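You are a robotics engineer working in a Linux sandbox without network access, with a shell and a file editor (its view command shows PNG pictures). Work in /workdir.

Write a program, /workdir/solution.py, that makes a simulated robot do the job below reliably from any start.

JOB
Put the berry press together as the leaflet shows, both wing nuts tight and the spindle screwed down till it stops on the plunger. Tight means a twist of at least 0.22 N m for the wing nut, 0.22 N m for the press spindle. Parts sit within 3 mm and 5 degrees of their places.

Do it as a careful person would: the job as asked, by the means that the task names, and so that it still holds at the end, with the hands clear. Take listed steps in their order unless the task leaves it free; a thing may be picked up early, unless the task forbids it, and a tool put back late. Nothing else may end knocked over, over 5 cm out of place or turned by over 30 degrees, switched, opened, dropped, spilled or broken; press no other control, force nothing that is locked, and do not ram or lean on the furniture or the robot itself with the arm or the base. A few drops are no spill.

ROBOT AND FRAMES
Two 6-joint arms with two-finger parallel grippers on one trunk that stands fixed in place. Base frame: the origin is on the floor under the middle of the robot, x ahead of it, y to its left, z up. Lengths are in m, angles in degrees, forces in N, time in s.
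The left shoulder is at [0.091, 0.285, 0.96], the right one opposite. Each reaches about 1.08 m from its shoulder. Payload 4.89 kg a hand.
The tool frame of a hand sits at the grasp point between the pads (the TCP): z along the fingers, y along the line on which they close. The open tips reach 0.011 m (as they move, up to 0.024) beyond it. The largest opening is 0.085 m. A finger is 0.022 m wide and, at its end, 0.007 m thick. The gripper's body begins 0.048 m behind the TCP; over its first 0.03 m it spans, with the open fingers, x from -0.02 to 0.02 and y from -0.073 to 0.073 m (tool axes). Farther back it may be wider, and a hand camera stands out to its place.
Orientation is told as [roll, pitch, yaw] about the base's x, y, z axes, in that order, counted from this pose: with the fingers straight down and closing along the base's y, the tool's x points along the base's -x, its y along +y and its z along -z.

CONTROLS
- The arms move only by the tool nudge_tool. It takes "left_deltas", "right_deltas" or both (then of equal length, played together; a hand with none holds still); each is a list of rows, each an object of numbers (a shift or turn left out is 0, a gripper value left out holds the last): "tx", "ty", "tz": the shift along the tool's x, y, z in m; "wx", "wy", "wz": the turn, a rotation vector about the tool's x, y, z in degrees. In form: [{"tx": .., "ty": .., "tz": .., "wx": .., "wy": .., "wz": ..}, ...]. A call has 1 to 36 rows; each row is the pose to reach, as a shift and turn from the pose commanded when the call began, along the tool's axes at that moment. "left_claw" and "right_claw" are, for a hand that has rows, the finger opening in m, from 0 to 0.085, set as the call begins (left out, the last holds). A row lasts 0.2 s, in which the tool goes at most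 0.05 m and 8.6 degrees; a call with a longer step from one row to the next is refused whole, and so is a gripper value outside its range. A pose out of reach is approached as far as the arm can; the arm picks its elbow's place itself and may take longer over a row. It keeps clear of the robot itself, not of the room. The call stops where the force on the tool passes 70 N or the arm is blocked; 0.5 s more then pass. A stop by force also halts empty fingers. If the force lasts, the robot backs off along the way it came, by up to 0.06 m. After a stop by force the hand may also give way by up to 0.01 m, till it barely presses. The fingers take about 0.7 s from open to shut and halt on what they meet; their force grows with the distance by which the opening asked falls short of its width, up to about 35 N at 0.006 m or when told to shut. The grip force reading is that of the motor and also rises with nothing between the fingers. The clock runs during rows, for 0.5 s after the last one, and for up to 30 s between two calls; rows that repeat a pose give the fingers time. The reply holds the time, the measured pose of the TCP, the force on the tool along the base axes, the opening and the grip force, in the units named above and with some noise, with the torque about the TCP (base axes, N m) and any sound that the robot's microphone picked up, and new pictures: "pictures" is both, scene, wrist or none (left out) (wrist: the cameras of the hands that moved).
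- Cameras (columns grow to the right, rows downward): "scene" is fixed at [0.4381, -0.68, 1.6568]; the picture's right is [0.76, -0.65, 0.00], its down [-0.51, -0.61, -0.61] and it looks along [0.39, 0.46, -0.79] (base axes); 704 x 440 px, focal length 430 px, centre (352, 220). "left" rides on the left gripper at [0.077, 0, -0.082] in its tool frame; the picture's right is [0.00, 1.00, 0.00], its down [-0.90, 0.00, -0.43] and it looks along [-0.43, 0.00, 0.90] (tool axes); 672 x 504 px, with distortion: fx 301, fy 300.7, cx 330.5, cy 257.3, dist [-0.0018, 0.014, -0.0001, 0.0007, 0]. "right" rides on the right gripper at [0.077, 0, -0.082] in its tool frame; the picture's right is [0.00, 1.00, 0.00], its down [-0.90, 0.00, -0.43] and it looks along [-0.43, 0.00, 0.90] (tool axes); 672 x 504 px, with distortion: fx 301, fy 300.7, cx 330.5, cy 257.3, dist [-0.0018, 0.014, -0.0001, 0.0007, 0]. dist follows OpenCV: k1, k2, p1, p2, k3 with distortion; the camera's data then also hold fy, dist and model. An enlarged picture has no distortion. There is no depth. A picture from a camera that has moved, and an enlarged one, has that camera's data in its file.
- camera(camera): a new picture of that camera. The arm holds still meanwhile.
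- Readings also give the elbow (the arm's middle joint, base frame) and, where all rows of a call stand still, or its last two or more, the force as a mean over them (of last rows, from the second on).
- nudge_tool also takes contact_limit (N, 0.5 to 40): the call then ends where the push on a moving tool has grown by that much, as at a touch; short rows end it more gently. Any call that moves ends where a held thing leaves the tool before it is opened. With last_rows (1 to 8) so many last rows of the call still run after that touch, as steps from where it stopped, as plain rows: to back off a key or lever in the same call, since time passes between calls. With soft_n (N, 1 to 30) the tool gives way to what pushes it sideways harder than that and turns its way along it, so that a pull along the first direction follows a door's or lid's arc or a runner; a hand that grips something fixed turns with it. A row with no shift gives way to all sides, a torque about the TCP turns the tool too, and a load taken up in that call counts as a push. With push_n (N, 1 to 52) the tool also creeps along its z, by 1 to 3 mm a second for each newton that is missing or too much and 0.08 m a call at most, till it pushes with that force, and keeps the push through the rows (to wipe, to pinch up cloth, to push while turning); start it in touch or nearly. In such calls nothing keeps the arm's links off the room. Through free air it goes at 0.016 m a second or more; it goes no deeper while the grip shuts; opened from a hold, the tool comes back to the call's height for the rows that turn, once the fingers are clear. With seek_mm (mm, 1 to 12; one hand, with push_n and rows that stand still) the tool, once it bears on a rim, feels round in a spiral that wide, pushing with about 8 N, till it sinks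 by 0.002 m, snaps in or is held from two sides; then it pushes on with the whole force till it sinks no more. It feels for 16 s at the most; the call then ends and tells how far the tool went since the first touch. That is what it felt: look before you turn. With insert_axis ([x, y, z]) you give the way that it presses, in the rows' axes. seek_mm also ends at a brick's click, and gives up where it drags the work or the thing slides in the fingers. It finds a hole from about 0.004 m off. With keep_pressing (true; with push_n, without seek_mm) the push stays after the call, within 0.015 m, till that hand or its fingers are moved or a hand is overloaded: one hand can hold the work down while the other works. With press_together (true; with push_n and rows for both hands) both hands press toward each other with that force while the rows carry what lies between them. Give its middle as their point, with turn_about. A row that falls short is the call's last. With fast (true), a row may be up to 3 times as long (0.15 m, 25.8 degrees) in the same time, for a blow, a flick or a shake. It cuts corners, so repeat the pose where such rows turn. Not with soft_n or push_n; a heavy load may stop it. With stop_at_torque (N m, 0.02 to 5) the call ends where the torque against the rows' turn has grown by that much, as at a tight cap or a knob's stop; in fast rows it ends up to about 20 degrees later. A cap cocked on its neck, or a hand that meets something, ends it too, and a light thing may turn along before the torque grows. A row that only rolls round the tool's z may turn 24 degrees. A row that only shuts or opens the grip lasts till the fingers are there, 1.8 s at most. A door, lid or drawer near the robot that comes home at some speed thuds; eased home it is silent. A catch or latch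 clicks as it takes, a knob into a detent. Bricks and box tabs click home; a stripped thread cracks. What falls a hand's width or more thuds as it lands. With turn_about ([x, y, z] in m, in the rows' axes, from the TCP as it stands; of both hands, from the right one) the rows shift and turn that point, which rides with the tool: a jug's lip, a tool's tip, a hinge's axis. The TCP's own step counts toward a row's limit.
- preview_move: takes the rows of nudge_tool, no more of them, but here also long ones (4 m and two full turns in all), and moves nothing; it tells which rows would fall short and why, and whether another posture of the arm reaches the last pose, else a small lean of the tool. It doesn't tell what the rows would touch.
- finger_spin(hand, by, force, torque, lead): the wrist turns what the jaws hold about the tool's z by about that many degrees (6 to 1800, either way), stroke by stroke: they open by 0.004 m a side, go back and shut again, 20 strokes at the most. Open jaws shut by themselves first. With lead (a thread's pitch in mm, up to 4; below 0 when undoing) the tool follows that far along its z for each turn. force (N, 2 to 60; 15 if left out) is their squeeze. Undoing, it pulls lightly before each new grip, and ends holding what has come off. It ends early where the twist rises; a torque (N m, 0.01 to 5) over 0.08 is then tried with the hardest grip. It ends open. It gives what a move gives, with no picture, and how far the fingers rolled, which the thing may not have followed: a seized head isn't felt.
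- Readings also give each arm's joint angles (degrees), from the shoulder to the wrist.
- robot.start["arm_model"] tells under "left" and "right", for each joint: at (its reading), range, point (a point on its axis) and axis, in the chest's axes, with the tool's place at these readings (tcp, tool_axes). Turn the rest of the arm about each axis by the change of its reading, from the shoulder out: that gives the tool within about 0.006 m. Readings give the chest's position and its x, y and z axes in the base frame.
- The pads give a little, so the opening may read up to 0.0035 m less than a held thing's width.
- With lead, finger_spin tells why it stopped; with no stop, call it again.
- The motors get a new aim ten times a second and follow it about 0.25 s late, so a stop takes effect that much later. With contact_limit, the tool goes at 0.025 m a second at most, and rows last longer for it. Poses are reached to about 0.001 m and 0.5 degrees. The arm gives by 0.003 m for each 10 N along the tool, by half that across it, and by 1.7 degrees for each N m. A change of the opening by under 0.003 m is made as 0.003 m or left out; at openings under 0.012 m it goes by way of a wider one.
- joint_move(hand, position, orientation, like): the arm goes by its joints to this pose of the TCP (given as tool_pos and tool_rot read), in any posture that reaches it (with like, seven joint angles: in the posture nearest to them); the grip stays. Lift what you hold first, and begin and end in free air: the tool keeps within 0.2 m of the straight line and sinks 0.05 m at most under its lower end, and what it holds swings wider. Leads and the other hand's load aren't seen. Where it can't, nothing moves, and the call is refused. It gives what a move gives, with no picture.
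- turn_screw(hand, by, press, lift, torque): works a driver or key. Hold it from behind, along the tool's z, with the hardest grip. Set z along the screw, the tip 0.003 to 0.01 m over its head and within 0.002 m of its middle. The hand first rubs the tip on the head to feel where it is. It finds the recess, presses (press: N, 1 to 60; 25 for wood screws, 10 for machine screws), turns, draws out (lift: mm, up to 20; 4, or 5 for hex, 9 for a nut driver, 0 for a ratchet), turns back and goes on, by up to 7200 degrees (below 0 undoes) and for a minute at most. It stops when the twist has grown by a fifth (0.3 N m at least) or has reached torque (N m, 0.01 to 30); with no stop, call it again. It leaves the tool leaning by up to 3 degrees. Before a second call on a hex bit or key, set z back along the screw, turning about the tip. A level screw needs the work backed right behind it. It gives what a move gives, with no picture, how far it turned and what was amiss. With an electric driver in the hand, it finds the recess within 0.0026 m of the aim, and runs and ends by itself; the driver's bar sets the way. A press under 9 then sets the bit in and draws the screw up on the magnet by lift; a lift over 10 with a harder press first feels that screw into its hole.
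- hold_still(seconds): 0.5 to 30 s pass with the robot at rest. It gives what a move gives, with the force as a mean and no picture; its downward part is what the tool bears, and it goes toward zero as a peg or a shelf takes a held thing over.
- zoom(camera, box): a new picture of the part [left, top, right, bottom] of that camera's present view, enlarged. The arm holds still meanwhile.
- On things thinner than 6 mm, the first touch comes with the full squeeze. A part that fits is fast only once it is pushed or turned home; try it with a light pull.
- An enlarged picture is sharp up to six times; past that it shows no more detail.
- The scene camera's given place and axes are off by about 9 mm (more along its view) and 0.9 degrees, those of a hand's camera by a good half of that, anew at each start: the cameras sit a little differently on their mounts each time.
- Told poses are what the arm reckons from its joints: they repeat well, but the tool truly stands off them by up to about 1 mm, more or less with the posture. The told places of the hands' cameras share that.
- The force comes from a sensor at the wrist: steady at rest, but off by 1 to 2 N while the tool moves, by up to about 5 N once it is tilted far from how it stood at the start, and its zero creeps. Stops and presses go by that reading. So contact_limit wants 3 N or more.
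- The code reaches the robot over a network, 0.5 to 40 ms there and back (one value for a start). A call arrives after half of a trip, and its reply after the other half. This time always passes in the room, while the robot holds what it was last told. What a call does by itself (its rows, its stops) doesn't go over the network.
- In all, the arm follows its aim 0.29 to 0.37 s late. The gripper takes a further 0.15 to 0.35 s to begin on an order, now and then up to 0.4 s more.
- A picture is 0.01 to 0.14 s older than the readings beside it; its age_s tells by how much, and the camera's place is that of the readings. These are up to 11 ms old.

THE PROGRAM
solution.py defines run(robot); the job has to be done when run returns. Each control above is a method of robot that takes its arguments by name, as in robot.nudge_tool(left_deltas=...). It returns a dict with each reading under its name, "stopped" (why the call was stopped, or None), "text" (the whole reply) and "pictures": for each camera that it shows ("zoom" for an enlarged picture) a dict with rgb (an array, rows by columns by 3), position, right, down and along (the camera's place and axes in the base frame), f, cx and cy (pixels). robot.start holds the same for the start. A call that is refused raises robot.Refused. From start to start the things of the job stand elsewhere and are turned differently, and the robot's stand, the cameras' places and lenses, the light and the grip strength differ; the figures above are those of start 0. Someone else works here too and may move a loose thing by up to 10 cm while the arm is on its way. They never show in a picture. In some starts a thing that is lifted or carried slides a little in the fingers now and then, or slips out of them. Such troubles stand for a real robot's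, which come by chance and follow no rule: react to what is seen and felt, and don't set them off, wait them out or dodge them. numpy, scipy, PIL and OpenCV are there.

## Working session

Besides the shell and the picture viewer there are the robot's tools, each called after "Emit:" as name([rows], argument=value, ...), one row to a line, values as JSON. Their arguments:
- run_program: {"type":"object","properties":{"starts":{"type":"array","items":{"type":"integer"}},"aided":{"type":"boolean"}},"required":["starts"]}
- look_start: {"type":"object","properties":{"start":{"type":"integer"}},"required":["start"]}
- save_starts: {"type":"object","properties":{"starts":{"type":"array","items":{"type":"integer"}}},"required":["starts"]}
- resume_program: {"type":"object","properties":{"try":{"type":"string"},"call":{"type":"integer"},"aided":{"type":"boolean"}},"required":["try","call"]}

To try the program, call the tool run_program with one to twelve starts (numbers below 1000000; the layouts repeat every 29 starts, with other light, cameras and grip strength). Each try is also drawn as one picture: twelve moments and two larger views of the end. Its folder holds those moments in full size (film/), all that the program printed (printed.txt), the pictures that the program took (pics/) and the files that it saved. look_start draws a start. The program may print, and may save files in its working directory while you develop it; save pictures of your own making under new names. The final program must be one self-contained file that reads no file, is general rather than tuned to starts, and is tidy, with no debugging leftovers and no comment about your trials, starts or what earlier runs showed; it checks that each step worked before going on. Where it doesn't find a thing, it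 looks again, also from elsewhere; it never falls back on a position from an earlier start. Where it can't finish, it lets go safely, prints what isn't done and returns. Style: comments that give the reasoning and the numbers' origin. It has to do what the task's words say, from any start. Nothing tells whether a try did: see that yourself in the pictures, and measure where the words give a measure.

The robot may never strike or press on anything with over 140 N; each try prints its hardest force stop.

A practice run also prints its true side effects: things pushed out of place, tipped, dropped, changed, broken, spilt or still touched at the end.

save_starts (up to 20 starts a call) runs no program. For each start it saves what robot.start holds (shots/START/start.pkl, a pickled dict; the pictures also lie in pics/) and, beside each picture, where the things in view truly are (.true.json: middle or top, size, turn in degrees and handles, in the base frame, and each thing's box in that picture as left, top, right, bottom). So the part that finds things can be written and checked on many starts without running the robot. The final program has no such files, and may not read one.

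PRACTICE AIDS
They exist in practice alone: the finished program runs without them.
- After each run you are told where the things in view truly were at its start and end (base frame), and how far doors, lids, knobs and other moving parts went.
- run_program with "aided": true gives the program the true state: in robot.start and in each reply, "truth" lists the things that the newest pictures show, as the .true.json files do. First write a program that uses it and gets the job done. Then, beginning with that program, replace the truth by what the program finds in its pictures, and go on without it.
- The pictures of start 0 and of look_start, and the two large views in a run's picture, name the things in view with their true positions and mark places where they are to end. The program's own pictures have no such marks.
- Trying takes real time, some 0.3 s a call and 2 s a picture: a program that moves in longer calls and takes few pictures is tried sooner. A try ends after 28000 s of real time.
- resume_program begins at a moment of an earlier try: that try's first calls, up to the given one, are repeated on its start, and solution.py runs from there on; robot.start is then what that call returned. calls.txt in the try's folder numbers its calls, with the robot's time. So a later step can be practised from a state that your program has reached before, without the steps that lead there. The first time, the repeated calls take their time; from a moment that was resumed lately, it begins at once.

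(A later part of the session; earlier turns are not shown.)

View /workdir/v/sheet0.png

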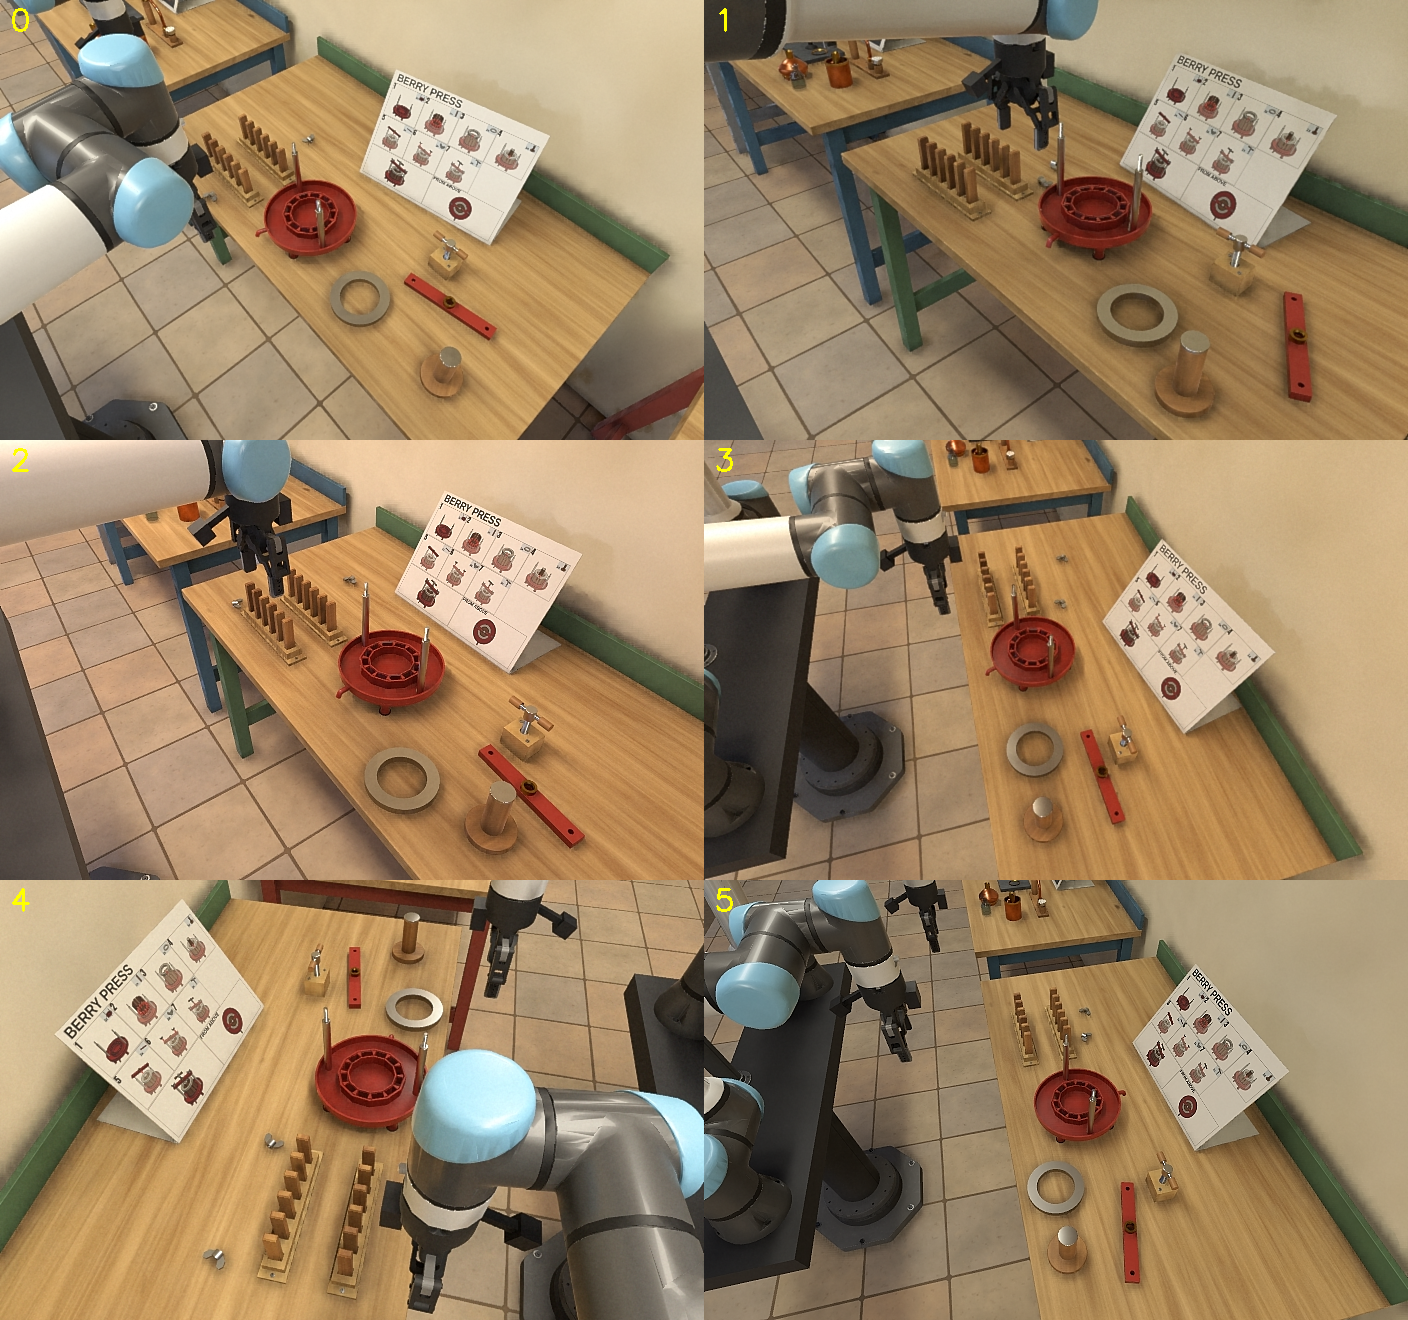

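View /workdir/v/sheet1.png

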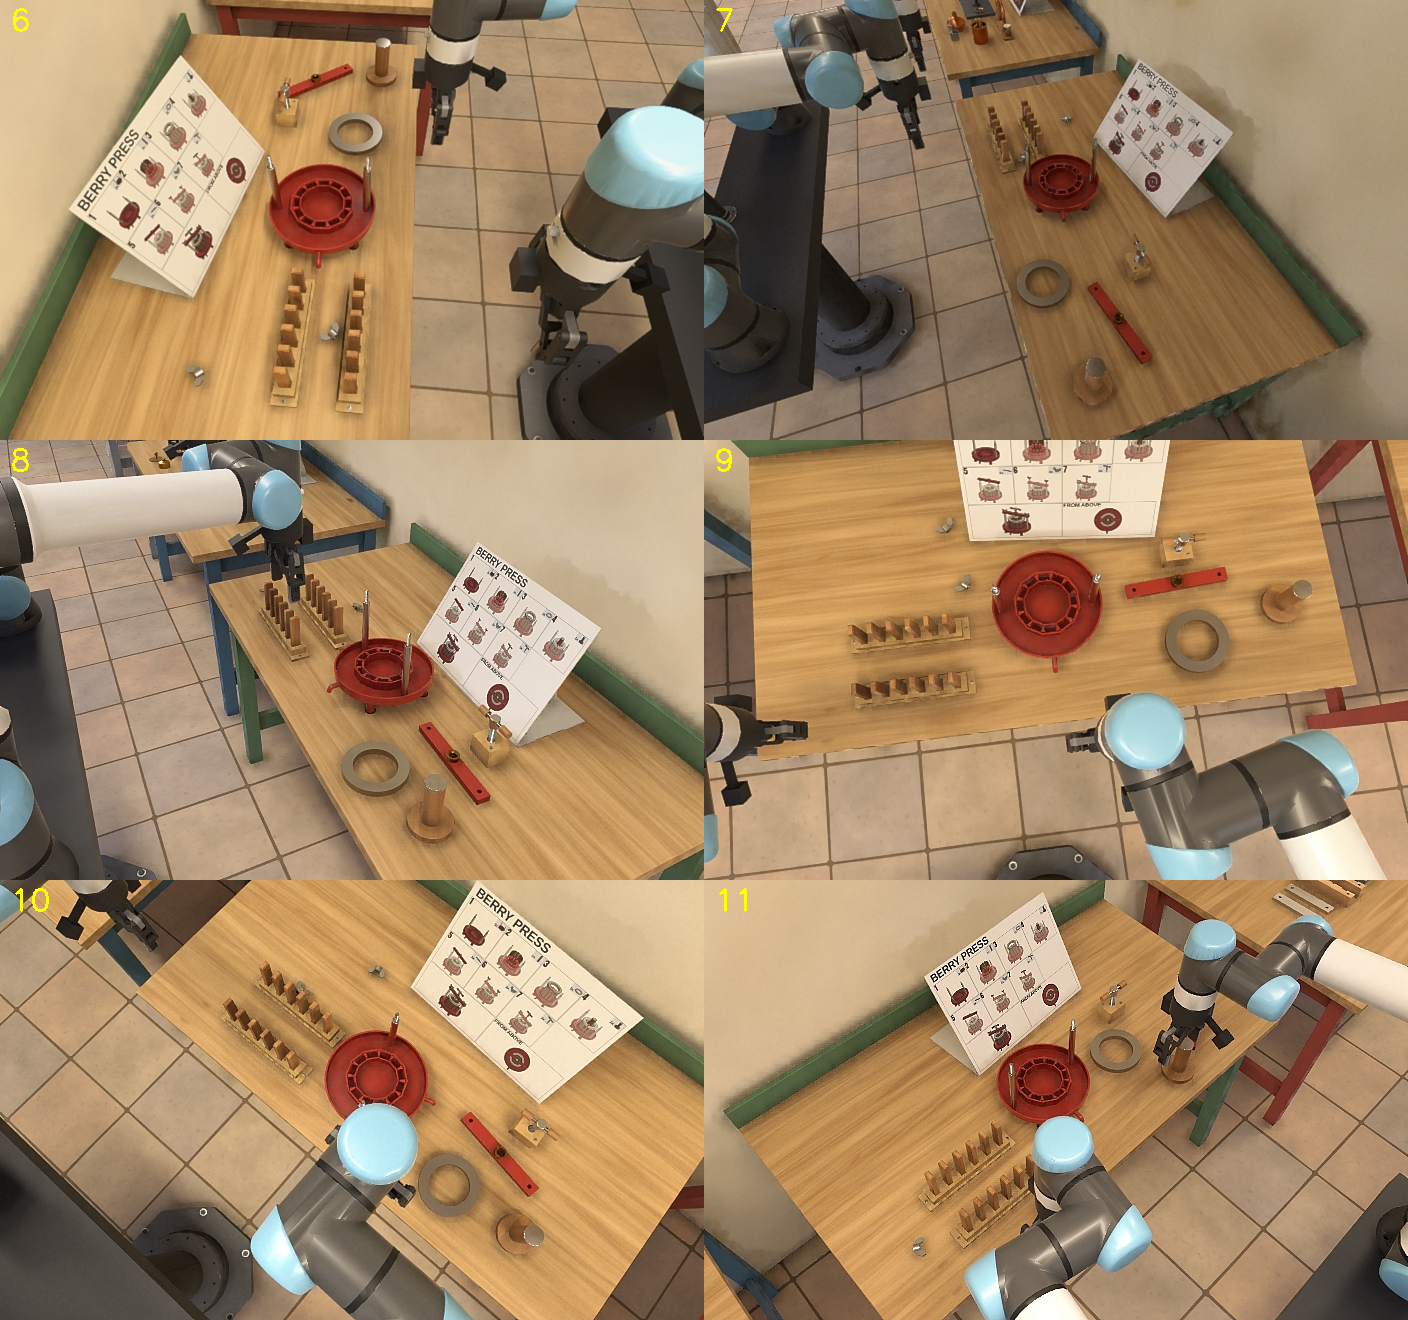

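View /workdir/v/sheet2.png

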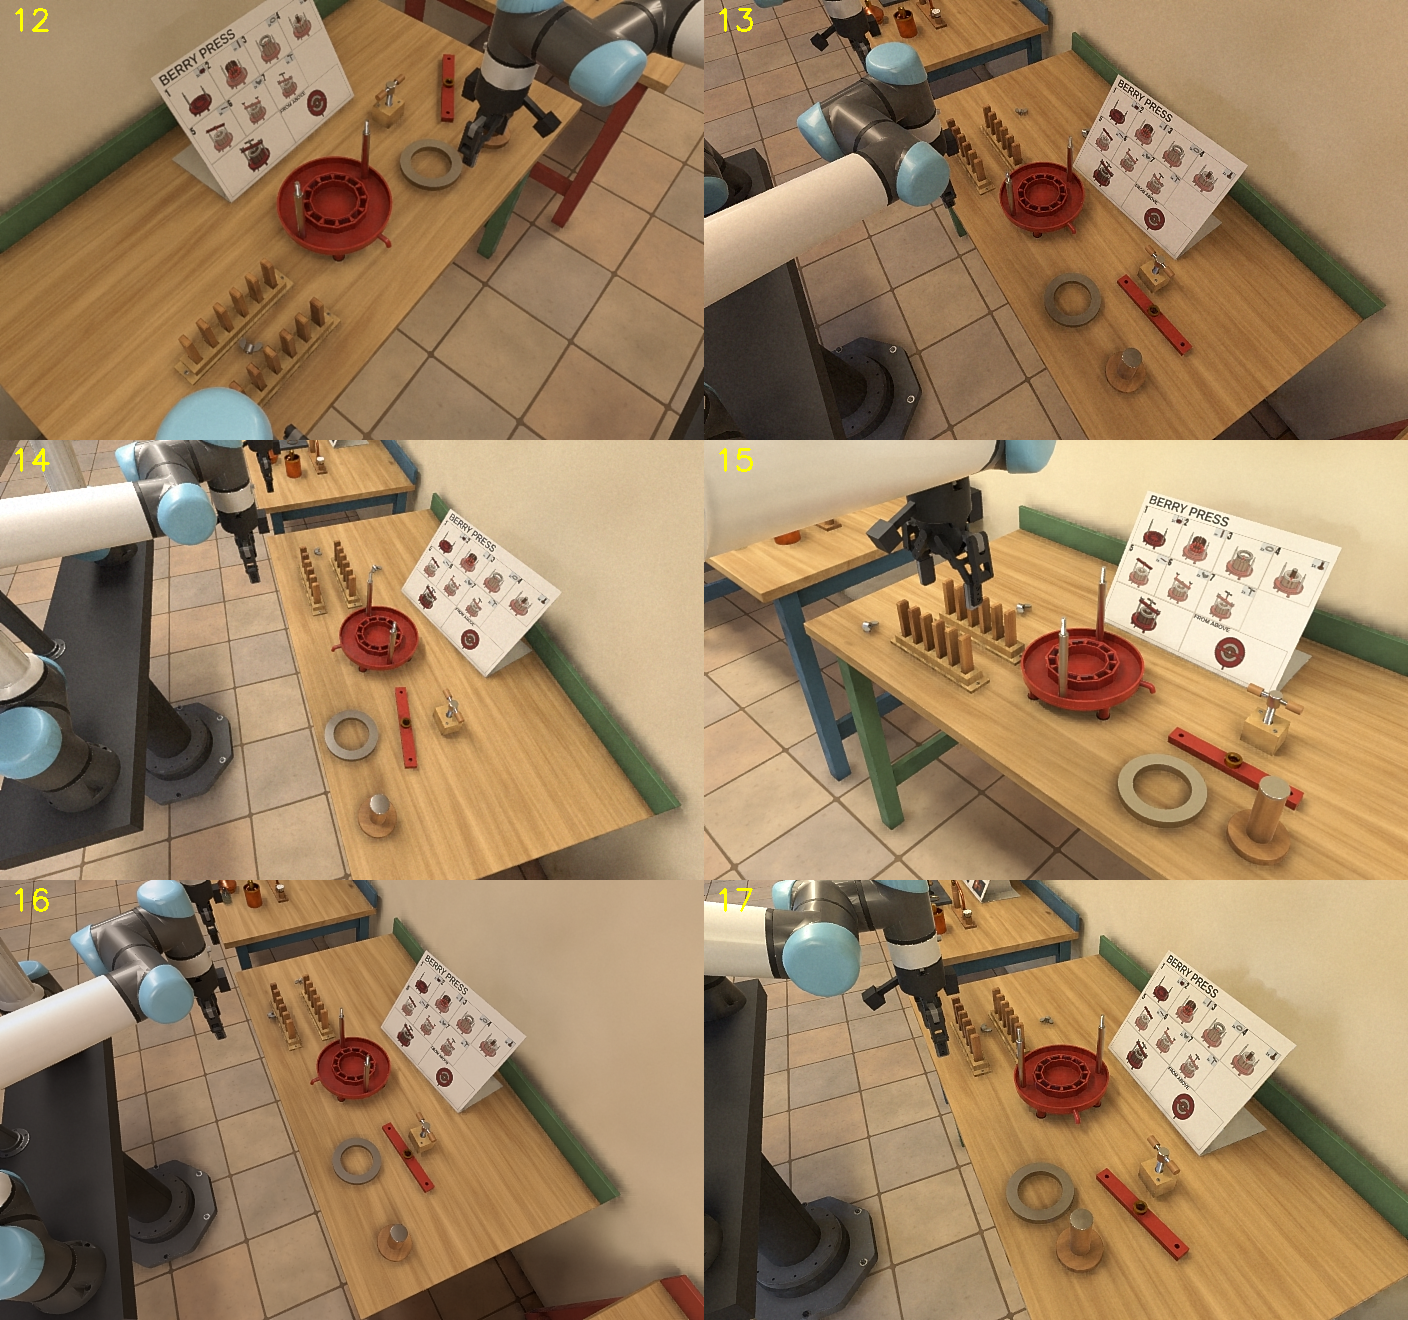

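View /workdir/v/sheet3.png

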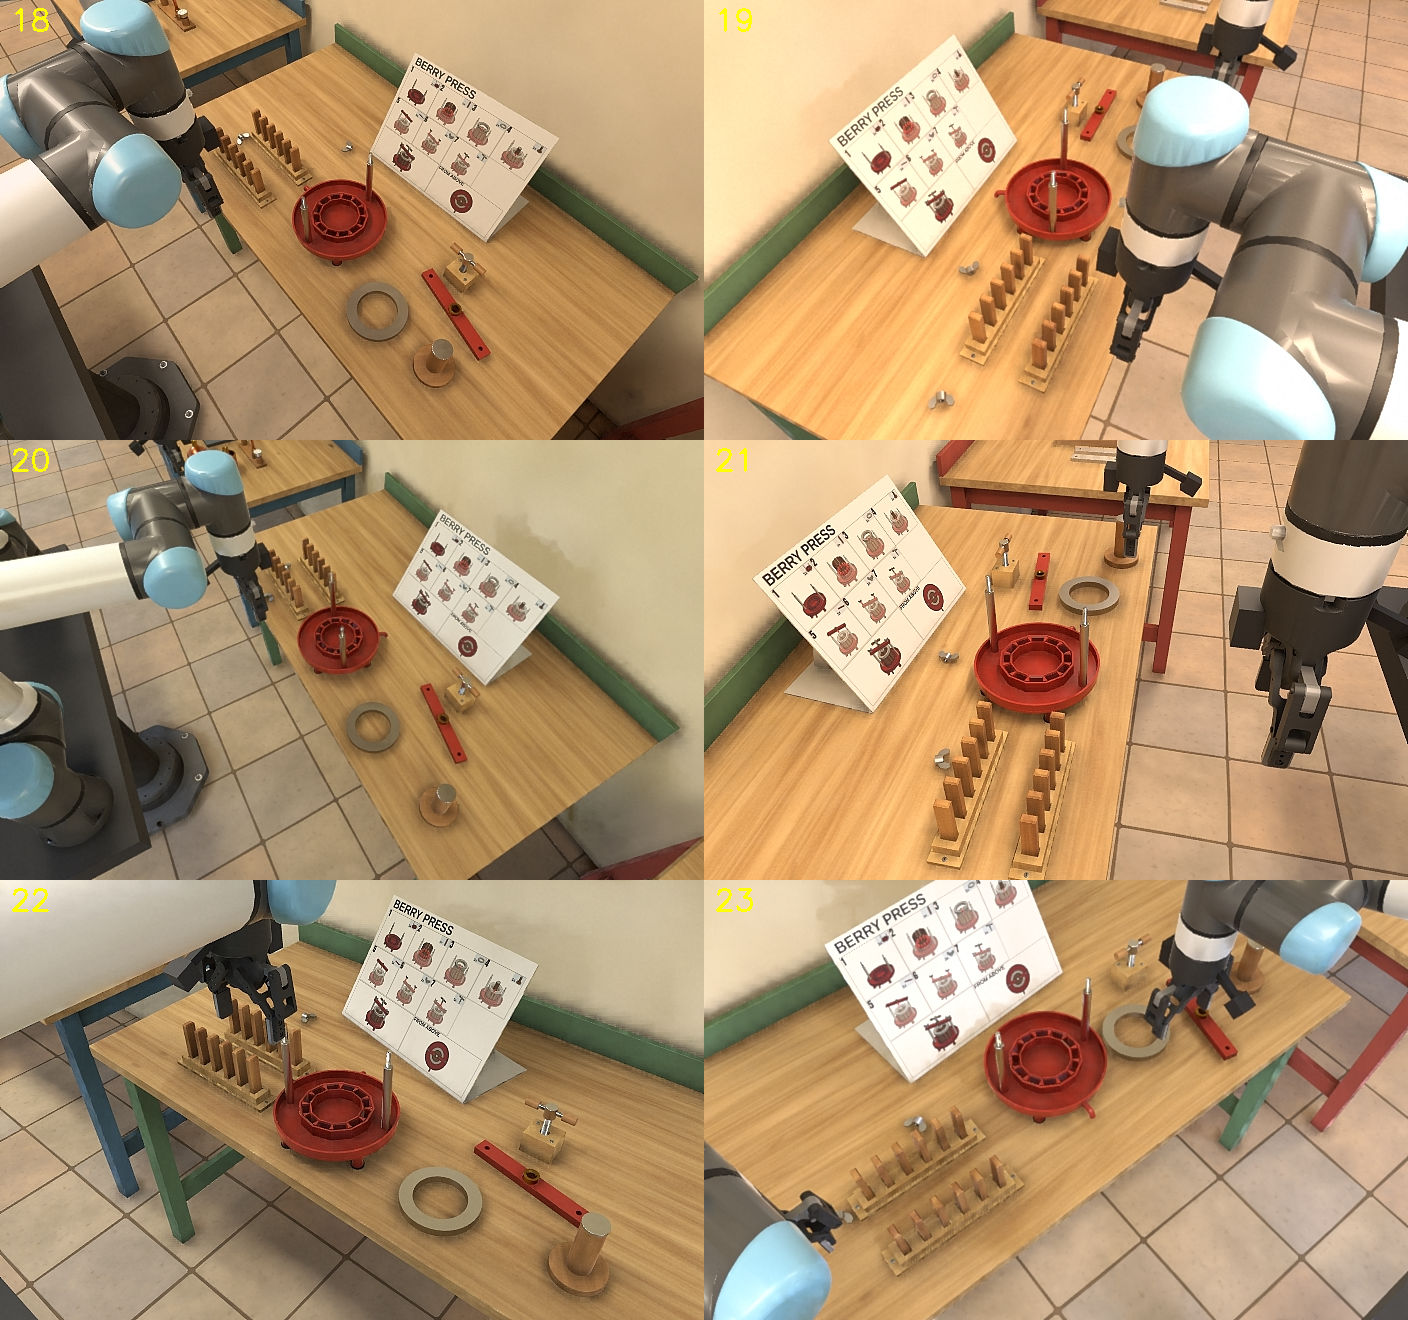

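View /workdir/v/sheet4.png

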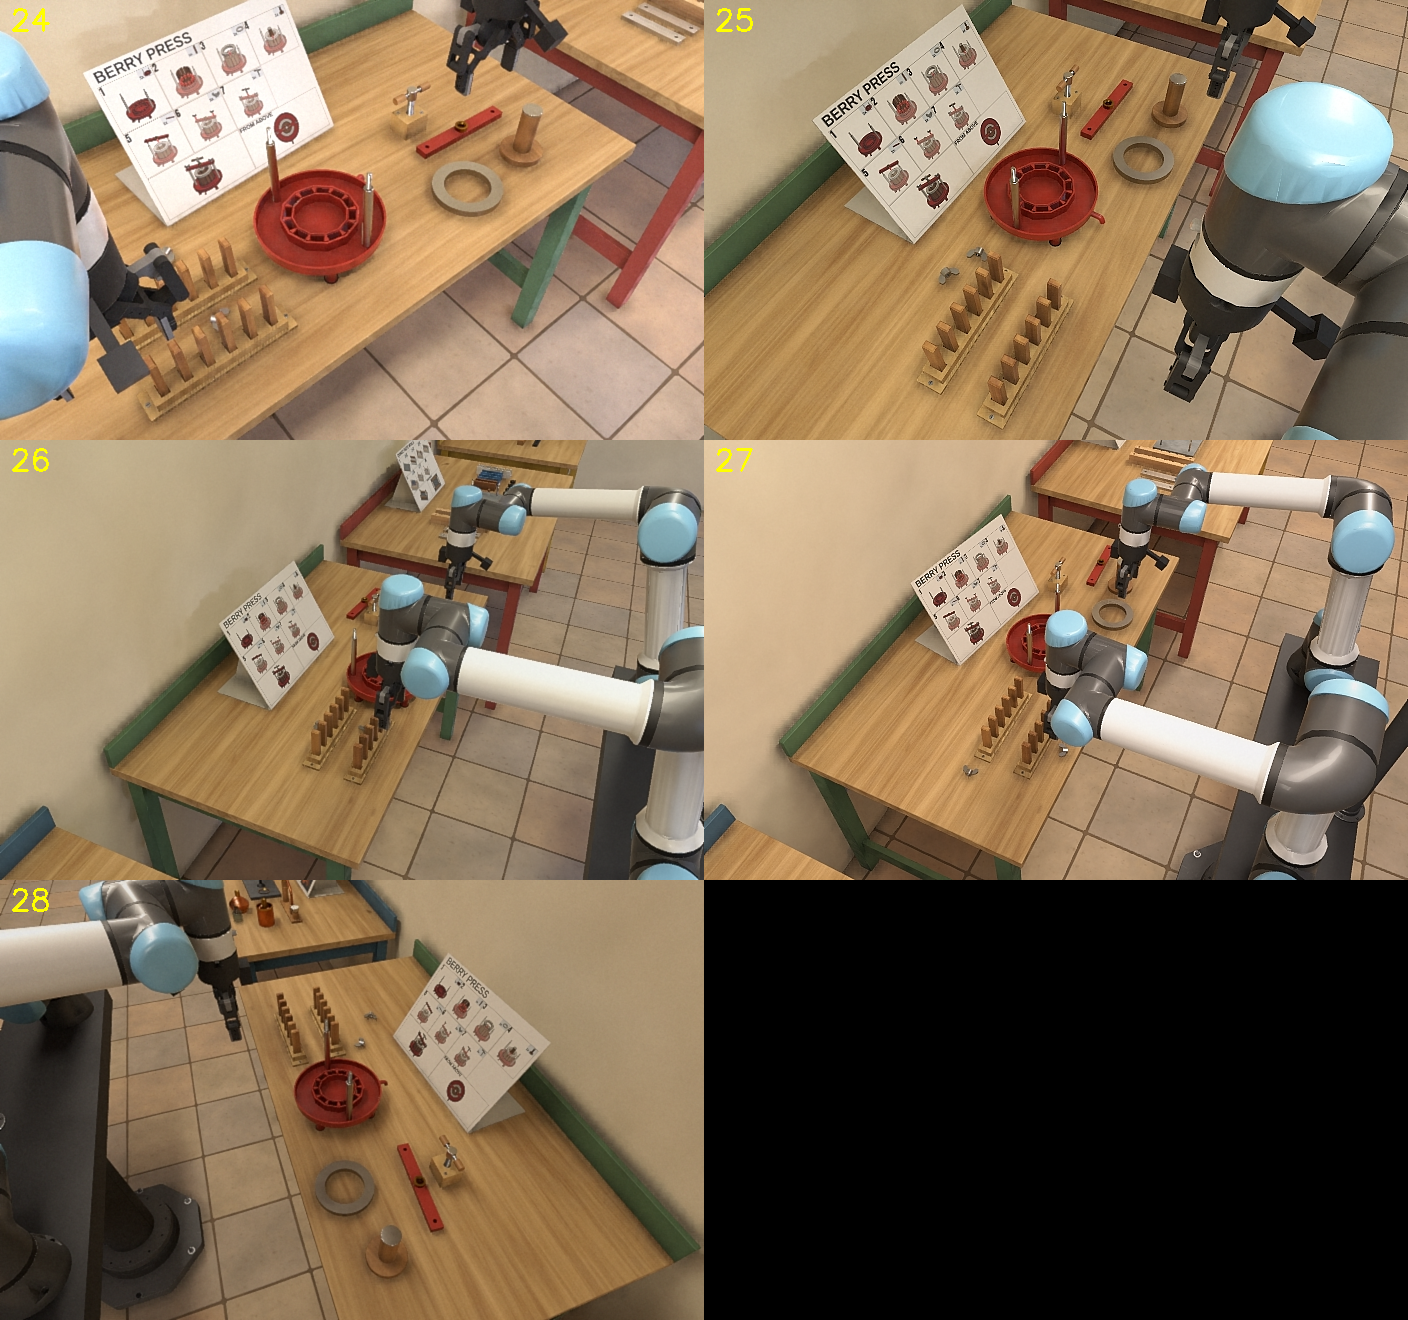

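```bash
cd /workdir; cat > dev/base.py <<'E'
import numpy as np, cv2, pickle, time
from scipy.spatial.transform import Rotation as Rot
R0=np.diag([-1.,1.,-1.])
def rot_of(rpy): return Rot.from_euler('xyz',rpy,degrees=True).as_matrix()@R0
class B:
    def __init__(s,robot):
        s.r=robot; s.last=robot.start; s.n=0
        s.cmd={h:(np.array(robot.start[h+'_tool_pos']),rot_of(robot.start[h+'_tool_rot'])) for h in('left','right')}
    def pose(s,h): return np.array(s.last[h+'_tool_pos']),rot_of(s.last[h+'_tool_rot'])
    def go(s,h,p,rpy,claw=None,step=0.04,astep=8,hold=1,**kw):
        R=rot_of(rpy) if np.ndim(rpy)==1 else rpy
        p=np.array(p,float)
        while True:
            p0,Rc=s.cmd[h]
            d=Rc.T@(p-p0); w=Rot.from_matrix(Rc.T@R).as_rotvec(degrees=True)
            n=max(1,int(np.ceil(max(np.linalg.norm(d)/step,np.linalg.norm(w)/astep))))
            m=min(n,36-hold)
            rows=[dict(zip(('tx','ty','tz','wx','wy','wz'),map(float,np.r_[d,w]*(i+1)/n))) for i in range(m)]
            rows+= [rows[-1]]*hold
            a={h+'_deltas':rows}
            if claw is not None: a[h+'_claw']=claw
            s.last=s.r.nudge_tool(**a,**kw)
            if s.last['stopped']:
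                print('STOP',s.last['stopped']); s.cmd[h]=s.pose(h); return s.last
            s.cmd[h]=(p0+Rc@d*m/n,Rc@Rot.from_rotvec(w*m/n,degrees=True).as_matrix())
            if m==n: return s.last
    def pic(s,cam,name,box=None):
        r=s.r.camera(camera=cam) if box is None else s.r.zoom(camera=cam,box=box)
        p=r['pictures'][cam if box is None else 'zoom']
        pickle.dump(r,open(name+'.pkl','wb'))
        cv2.imwrite(name+'.png',p['rgb'][:,:,::-1])
        return r
E
cat dev/base.py > solution.py; cat >> solution.py <<'E'
def run(robot):
    b=B(robot)
    print(robot.start.get('truth'))
    r=b.go('right',[0.80,-0.13,1.08],[0,-20,0]); print(r['text'])
    r=b.pic('right','leaf'); print(r['text']); print(r.keys())
    r=b.pic('right','leafz',[200,100,460,300]); print(r['text']); print({k:v for k,v in r['pictures']['zoom'].items() if k!='rgb'}, r['pictures']['zoom']['rgb'].shape)
    b.go('right',[0.90,-0.10,1.02],[0,-65,0])
    b.pic('right','leaf2')
    b.go('right',[0.80,-0.10,1.08],[0,0,0])
    b.go('right',[0.85,-0.08,1.0],[0,0,0])
    b.pic('right','pan')
    r=b.go('right',[0.95,-0.38,1.0],[0,0,0])
    r=b.go('right',[0.95,-0.38,0.9],[0,0,0])
    r=b.pic('right','spindle'); print(r.get('truth'))
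    b.go('right',[0.78,-0.33,0.9],[0,0,0])
    b.pic('right','hoop')
    b.go('left',[0.80,0.2,1.0],[0,0,0])
    r=b.pic('left','racks'); print(r.get('truth'))
    r=b.pic('scene','scene'); print(r.get('truth'))
E
```

```text
(no output)
```

Emit:
run_program(starts=[0], aided=true)

```text
start 0: the program ran to its end; ended at 17 s after 16 calls; force stops 0; side effects: none; picture: runs/004_start0/film.png
truly, at the start (base frame, m): press pan middle [0.801, -0.081, 0.846], turned -111.0 degrees; oak stave middle [0.75, 0.3, 0.798], turned -90.0 degrees; oak stave middle [0.75, 0.262, 0.798], turned -90.0 degrees; oak stave middle [0.75, 0.224, 0.798], turned -90.0 degrees; oak stave middle [0.75, 0.186, 0.798], turned -90.0 degrees; oak stave middle [0.75, 0.148, 0.798], turned -90.0 degrees; oak stave middle [0.75, 0.11, 0.798], turned -90.0 degrees; oak stave middle [0.87, 0.3, 0.798], turned -90.0 degrees; oak stave middle [0.87, 0.262, 0.798], turned -90.0 degrees; oak stave middle [0.87, 0.224, 0.798], turned -90.0 degrees; oak stave middle [0.87, 0.186, 0.798], turned -90.0 degrees; oak stave middle [0.87, 0.148, 0.798], turned -90.0 degrees; oak stave middle [0.87, 0.11, 0.798], turned -90.0 degrees; wooden plunger middle [0.773, -0.573, 0.798], turned -154.0 degrees; top hoop middle [0.766, -0.328, 0.747], turned -89.0 degrees; crossbar middle [0.906, -0.477, 0.753], turned 100.0 degrees
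truly, at the end (base frame, m): press pan middle [0.801, -0.081, 0.846], turned -111.0 degrees; oak stave middle [0.75, 0.3, 0.798], turned -90.0 degrees; oak stave middle [0.75, 0.262, 0.798], turned -90.0 degrees; oak stave middle [0.75, 0.224, 0.798], turned -90.0 degrees; oak stave middle [0.75, 0.186, 0.798], turned -90.0 degrees; oak stave middle [0.75, 0.148, 0.798], turned -90.0 degrees; oak stave middle [0.75, 0.11, 0.798], turned -90.0 degrees; oak stave middle [0.87, 0.3, 0.798], turned -90.0 degrees; oak stave middle [0.87, 0.262, 0.798], turned -90.0 degrees; oak stave middle [0.87, 0.224, 0.798], turned -90.0 degrees; oak stave middle [0.87, 0.186, 0.798], turned -90.0 degrees; oak stave middle [0.87, 0.148, 0.798], turned -90.0 degrees; oak stave middle [0.87, 0.11, 0.798], turned -90.0 degrees; wooden plunger middle [0.773, -0.573, 0.798], turned -154.0 degrees; top hoop middle [0.766, -0.328, 0.747], turned -89.0 degrees; crossbar middle [0.906, -0.477, 0.753], turned 100.0 degrees
op', 'centre': [0.766, -0.328, 0.747], 'size': [0.141, 0.141, 0.015], 'yaw': -89.0, 'tilt': 0, 'foot_top_z': [0.74, 0.755]}, {'name': 'crossbar', 'centre': [0.906, -0.477, 0.753], 'size': [0.228, 0.03, 0.026], 'yaw': 100.0, 'tilt': 0, 'foot_top_z': [0.74, 0.766]}]
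[{'name': 'press pan', 'centre': [0.801, -0.081, 0.846], 'size': [0.236, 0.265, 0.212], 'yaw': -111.0, 'tilt': 0, 'foot_top_z': [0.74, 0.952]}, {'name': 'oak stave', 'centre': [0.75, 0.3, 0.798], 'size': [0.012, 0.022, 0.1], 'yaw': -90.0, 'tilt': 0, 'foot_top_z': [0.748, 0.848]}, {'name': 'oak stave', 'centre': [0.75, 0.262, 0.798], 'size': [0.012, 0.022, 0.1], 'yaw': -90.0, 'tilt': 0, 'foot_top_z': [0.748, 0.848]}, {'name': 'oak stave', 'centre': [0.75, 0.224, 0.798], 'size': [0.012, 0.022, 0.1], 'yaw': -90.0, 'tilt': 0, 'foot_top_z': [0.748, 0.848]}, {'name': 'oak stave', 'centre': [0.75, 0.186, 0.798], 'size': [0.012, 0.022, 0.1], 'yaw': -90.0, 'tilt': 0, 'foot_top_z': [0.748, 0.848]}, {'name': 'oak stave', 'centre': [0.75, 0.148, 0.798], 'size': [0.012, 0.022, 0.1], 'yaw': -90.0, 'tilt': 0, 'foot_top_z': [0.748, 0.848]}, {'name': 'oak stave', 'centre': [0.75, 0.11, 0.798], 'size': [0.012, 0.022, 0.1], 'yaw': -90.0, 'tilt': 0, 'foot_top_z': [0.748, 0.848]}, {'name': 'oak stave', 'centre': [0.87, 0.3, 0.798], 'size': [0.012, 0.022, 0.1], 'yaw': -90.0, 'tilt': 0, 'foot_top_z': [0.748, 0.848]}, {'name': 'oak stave', 'centre': [0.87, 0.262, 0.798], 'size': [0.012, 0.022, 0.1], 'yaw': -90.0, 'tilt': 0, 'foot_top_z': [0.748, 0.848]}, {'name': 'oak stave', 'centre': [0.87, 0.224, 0.798], 'size': [0.012, 0.022, 0.1], 'yaw': -90.0, 'tilt': 0, 'foot_top_z': [0.748, 0.848]}, {'name': 'oak stave', 'centre': [0.87, 0.186, 0.798], 'size': [0.012, 0.022, 0.1], 'yaw': -90.0, 'tilt': 0, 'foot_top_z': [0.748, 0.848]}, {'name': 'oak stave', 'centre': [0.87, 0.148, 0.798], 'size': [0.012, 0.022, 0.1], 'yaw': -90.0, 'tilt': 0, 'foot_top_z': [0.748, 0.848]}, {'name': 'oak stave', 'centre': [0.87, 0.11, 0.798], 'size': [0.012, 0.022, 0.1], 'yaw': -90.0, 'tilt': 0, 'foot_top_z': [0.748, 0.848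]}, {'name': 'wooden plunger', 'centre': [0.773, -0.573, 0.798], 'size': [0.088, 0.088, 0.116], 'yaw': -154.0, 'tilt': 0, 'foot_top_z': [0.74, 0.856]}, {'name': 'top hoop', 'centre': [0.766, -0.328, 0.747], 'size': [0.141, 0.141, 0.015], 'yaw': -89.0, 'tilt': 0, 'foot_top_z': [0.74, 0.755]}, {'name': 'crossbar', 'centre': [0.906, -0.477, 0.753], 'size': [0.228, 0.03, 0.026], 'yaw': 100.0, 'tilt': 0, 'foot_top_z': [0.74, 0.766]}]
```

```bash
cd /workdir; ls -R runs/004_start0; cut -c1-400 runs/004_start0/printed.txt; cat runs/004_start0/calls.txt | cut -c1-200
```

```text
runs/004_start0:
calls.txt
film
film.png
hoop.pkl
hoop.png
leaf.pkl
leaf.png
leaf2.pkl
leaf2.png
leafz.pkl
leafz.png
pan.pkl
pan.png
pics
printed.txt
racks.pkl
racks.png
scene.pkl
scene.png
solution.py
spindle.pkl
spindle.png

runs/004_start0/film:
00_0s.png
01_0s.png
02_7s.png
03_7s.png
04_7s.png
05_13s.png
06_13s.png
07_17s.png
08_17s.png
09_17s.png
10_17s.png
11_17s.png

runs/004_start0/pics:
000_left.json
000_left.png
000_right.json
000_right.png
000_scene.json
000_scene.png
002_right.json
002_right.png
003_zoom.json
003_zoom.png
005_right.json
005_right.png
009_right.json
009_right.png
013_right.json
013_right.png
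015_right.json
015_right.png
017_left.json
017_left.png
018_scene.json
018_scene.png
[{'name': 'press pan', 'centre': [0.801, -0.081, 0.846], 'size': [0.236, 0.265, 0.212], 'yaw': -111.0, 'tilt': 0, 'foot_top_z': [0.74, 0.952]}, {'name': 'oak stave', 'centre': [0.75, 0.3, 0.798], 'size': [0.012, 0.022, 0.1], 'yaw': -90.0, 'tilt': 0, 'foot_top_z': [0.748, 0.848]}, {'name': 'oak stave', 'centre': [0.75, 0.262, 0.798], 'size': [0.012, 0.022, 0.1], 'yaw': -90.0, 'tilt': 0, 'foot_top_z
t: 2.3
left_tool_pos: [0.6699, 0.4218, 1.0202]
left_tool_rot: [0.0, -0.1, 0.0]
left_ft_force: [0.2, 0.5, 0.1]
left_wrist_torque: [-0.08, 0.02, -0.01]
left_width: 0.0851
left_gripper_force: 0.0
left_joint angles: [-12.8, 16.1, 0.0, 89.7, 105.8, 90.0, -12.9]
left_elbow: [0.1761, 0.4391, 1.3679]
right_tool_pos: [0.7995, -0.1305, 1.0796]
right_tool_rot: [-0.1, -19.7, 0.0]
right_ft_force: [-0.2, 0.3, -0.7]
right_wrist_torque: [-0.03, -0.06, 0.01]
right_width: 0.0851
right_gripper_force: 0.1
right_joint angles: [13.0, 31.6, 0.0, 65.3, 116.1, 94.5, 12.3]
right_elbow: [0.2759, -0.3631, 1.3222]
right joints allow a turn about the tool's z of: [160.0, -180.0]
chest position: [-0.0, 0.0001, 0.9598]
chest axes: [[1.0, 0.0001, 0.0001], [-0.0001, 1.0, 0.0], [-0.0001, 0.0, 1.0]]
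taken
dict_keys(['stopped', 'text', 'taken', 'truth', 'pictures'])
2.53 times; it has an f, cx and cy of its own
{'position': array([ 0.6986, -0.1299,  1.1306]), 'right': array([ 0.0018,  1.    , -0.0022]), 'down': array([7.046e-01, 3.000e-04, 7.096e-01]), 'along': array([ 0.7096, -0.0028, -0.7046]), 'f': 760.2, 'cx': 337.4, 'cy': 397.4, 'age_s': 0.047} (506, 672, 3)
[{'name': 'press pan', 'centre': [0.801, -0.081, 0.846], 'size': [0.236, 0.265, 0.212], 'yaw': -111.0, 'tilt': 0, 'foot_top_z': [0.74, 0.952]}, {'name': 'oak stave', 'centre': [0.75, 0.3, 0.798], 'size': [0.012, 0.022, 0.1], 'yaw': -90.0, 'tilt': 0, 'foot_top_z': [0.748, 0.848]}, {'name': 'oak stave', 'centre': [0.75, 0.262, 0.798], 'size': [0.012, 0.022, 0.1], 'yaw': -90.0, 'tilt': 0, 'foot_top_z
[{'name': 'press pan', 'centre': [0.801, -0.081, 0.846], 'size': [0.236, 0.265, 0.212], 'yaw': -111.0, 'tilt': 0, 'foot_top_z': [0.74, 0.952]}, {'name': 'oak stave', 'centre': [0.75, 0.3, 0.798], 'size': [0.012, 0.022, 0.1], 'yaw': -90.0, 'tilt': 0, 'foot_top_z': [0.748, 0.848]}, {'name': 'oak stave', 'centre': [0.75, 0.262, 0.798], 'size': [0.012, 0.022, 0.1], 'yaw': -90.0, 'tilt': 0, 'foot_top_z
[{'name': 'press pan', 'centre': [0.801, -0.081, 0.846], 'size': [0.236, 0.265, 0.212], 'yaw': -111.0, 'tilt': 0, 'foot_top_z': [0.74, 0.952]}, {'name': 'oak stave', 'centre': [0.75, 0.3, 0.798], 'size': [0.012, 0.022, 0.1], 'yaw': -90.0, 'tilt': 0, 'foot_top_z': [0.748, 0.848]}, {'name': 'oak stave', 'centre': [0.75, 0.262, 0.798], 'size': [0.012, 0.022, 0.1], 'yaw': -90.0, 'tilt': 0, 'foot_top_z
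1 2.3 s nudge_tool
2 2.3 s camera
3 2.3 s zoom
4 4.5 s nudge_tool
5 4.5 s camera
6 7.2 s nudge_tool
7 8.7 s nudge_tool
8 8.8 s camera
9 11.0 s nudge_tool
10 12.5 s nudge_tool
11 12.5 s camera
12 14.4 s nudge_tool
13 14.4 s camera
14 16.8 s nudge_tool
15 16.8 s camera
16 16.8 s camera
```

View /workdir/runs/004_start0/leaf2.png

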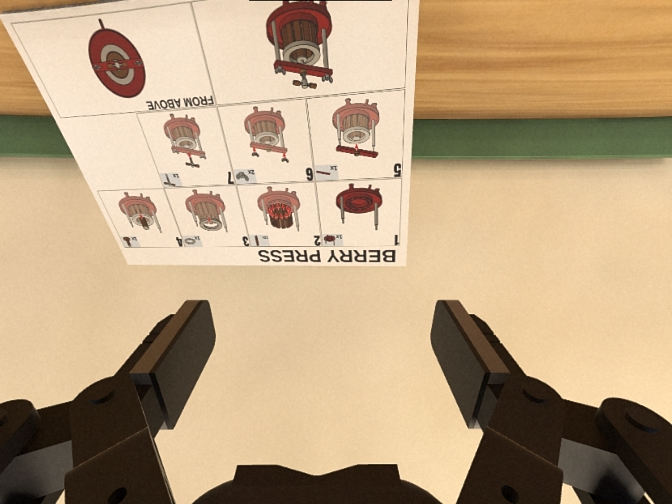

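View /workdir/runs/004_start0/pan.png

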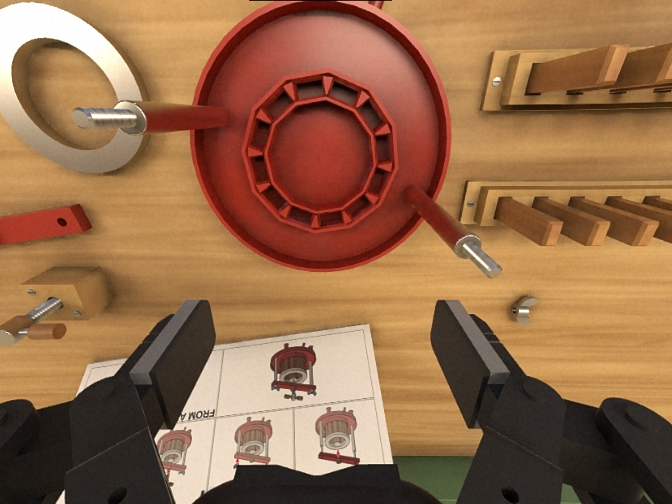

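View /workdir/runs/004_start0/spindle.png

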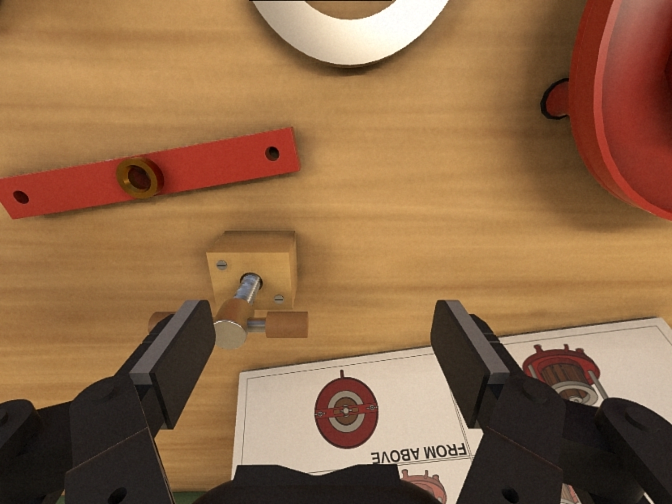

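View /workdir/runs/004_start0/racks.png

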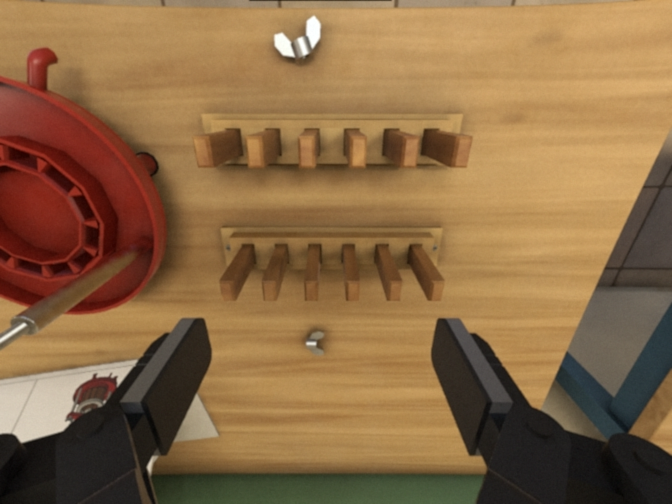

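View /workdir/runs/004_start0/film.png

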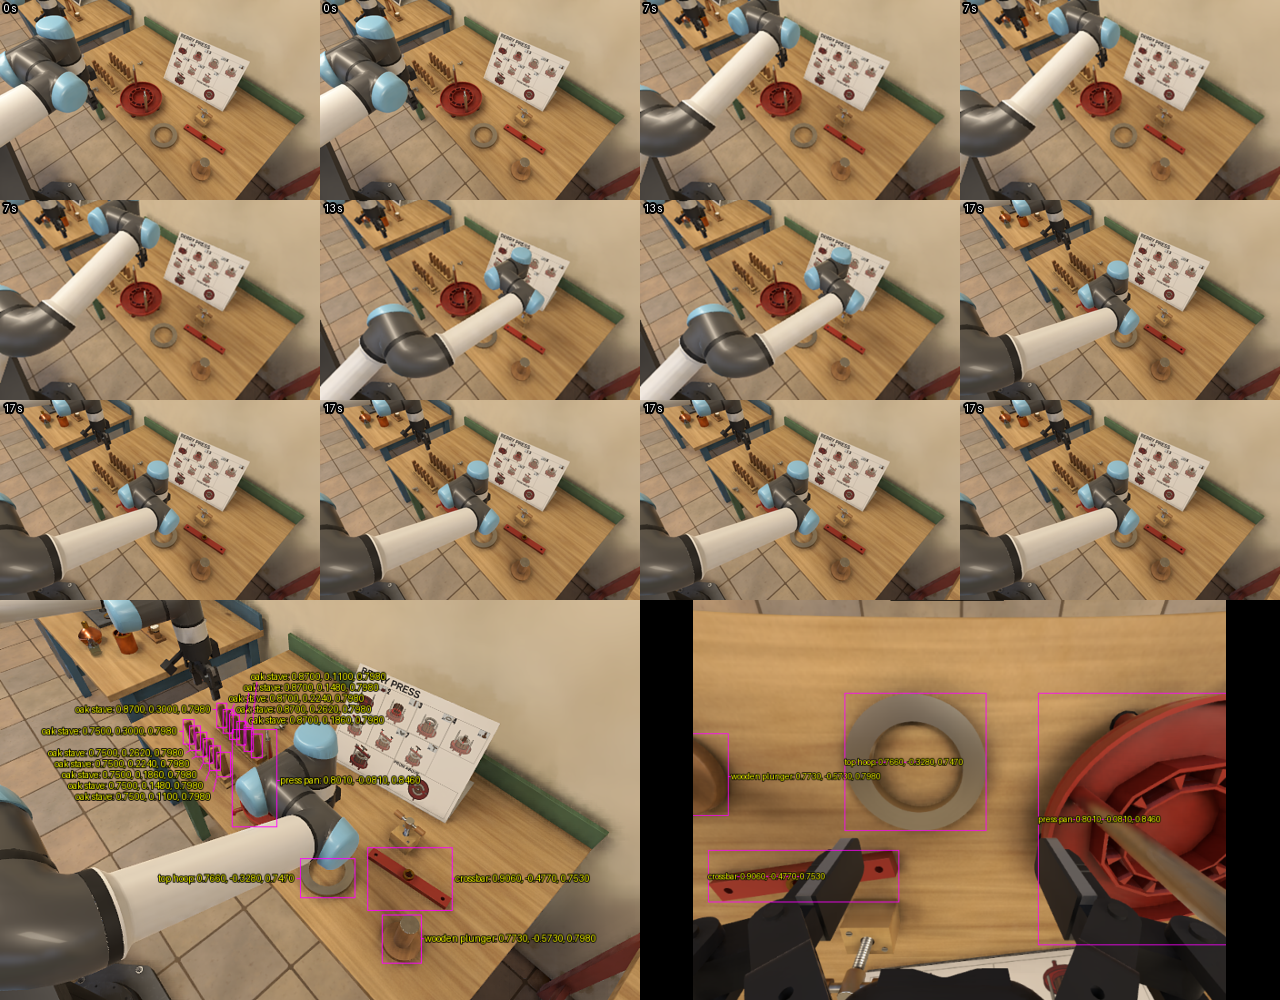

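```bash
cd /workdir; cat >> dev/base.py <<'E'
def proj(p,X):
    X=np.atleast_2d(X)-p['position']; c=np.c_[X@p['right'],X@p['down'],X@p['along']]
    return np.c_[p['f']*c[:,0]/c[:,2]+p['cx'],p.get('fy',p['f'])*c[:,1]/c[:,2]+p['cy']]
def zoom_at(b,h,X,name,half=56):
    p,R=b.pose(h)
    cam=dict(position=p+R@[.077,0,-.082],right=R@[0,1,0],down=R@[-.902,0,-.431],along=R@[-.431,0,.902],f=301,cx=330.5,cy=257.3)
    u,v=proj(cam,X)[0]
    return b.pic(h,name,[int(u-half),int(v-half*.75),int(u+half),int(v+half*.75)])
E
cat dev/base.py > solution.py; cat >> solution.py <<'E'
def run(robot):
    b=B(robot)
    b.go('right',[0.80,-0.13,1.08],[0,-20,0])
    b.go('right',[0.93,-0.13,1.0],[0,-40,0])
    b.pic('right','leaf2')
    r=b.pic('right','leafA',[60,0,560,300])
    r=b.pic('right','leafB',[300,80,520,280])
    r=b.pic('right','leafC',[100,80,340,280])
    b.go('right',[0.80,-0.10,1.08],[0,0,0])
    b.go('right',[0.85,-0.08,1.02],[0,0,0])
    zoom_at(b,'right',[0.81,-0.085,0.80],'panz',110)
    b.go('right',[0.7,-0.38,1.05],[0,0,0])
    b.go('right',[0.80,-0.38,0.85],[0,-45,0])
    b.pic('right','spindle')
    zoom_at(b,'right',[0.97,-0.44,0.80],'spindlez',70)
    b.go('right',[0.62,-0.45,0.85],[0,-45,0])
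    b.go('right',[0.60,-0.45,0.79],[0,-55,0])
    b.pic('right','low')
    zoom_at(b,'right',[0.766,-0.328,0.747],'hoopz',100)
    zoom_at(b,'right',[0.773,-0.573,0.798],'plungerz',100)
    b.go('right',[0.6,-0.45,1.0],[0,0,0])
    b.go('left',[0.74,0.18,0.95],[0,0,0])
    b.pic('left','nut0')
    zoom_at(b,'left',[0.675,0.18,0.75],'nutz0',56)
    b.go('left',[0.99,0.19,0.95],[0,0,0])
    b.go('left',[0.99,0.19,0.87],[0,0,0])
    b.pic('left','nut1')
    zoom_at(b,'left',[1.0,0.18,0.75],'nutz1',56)
E
```

```text
(no output)
```

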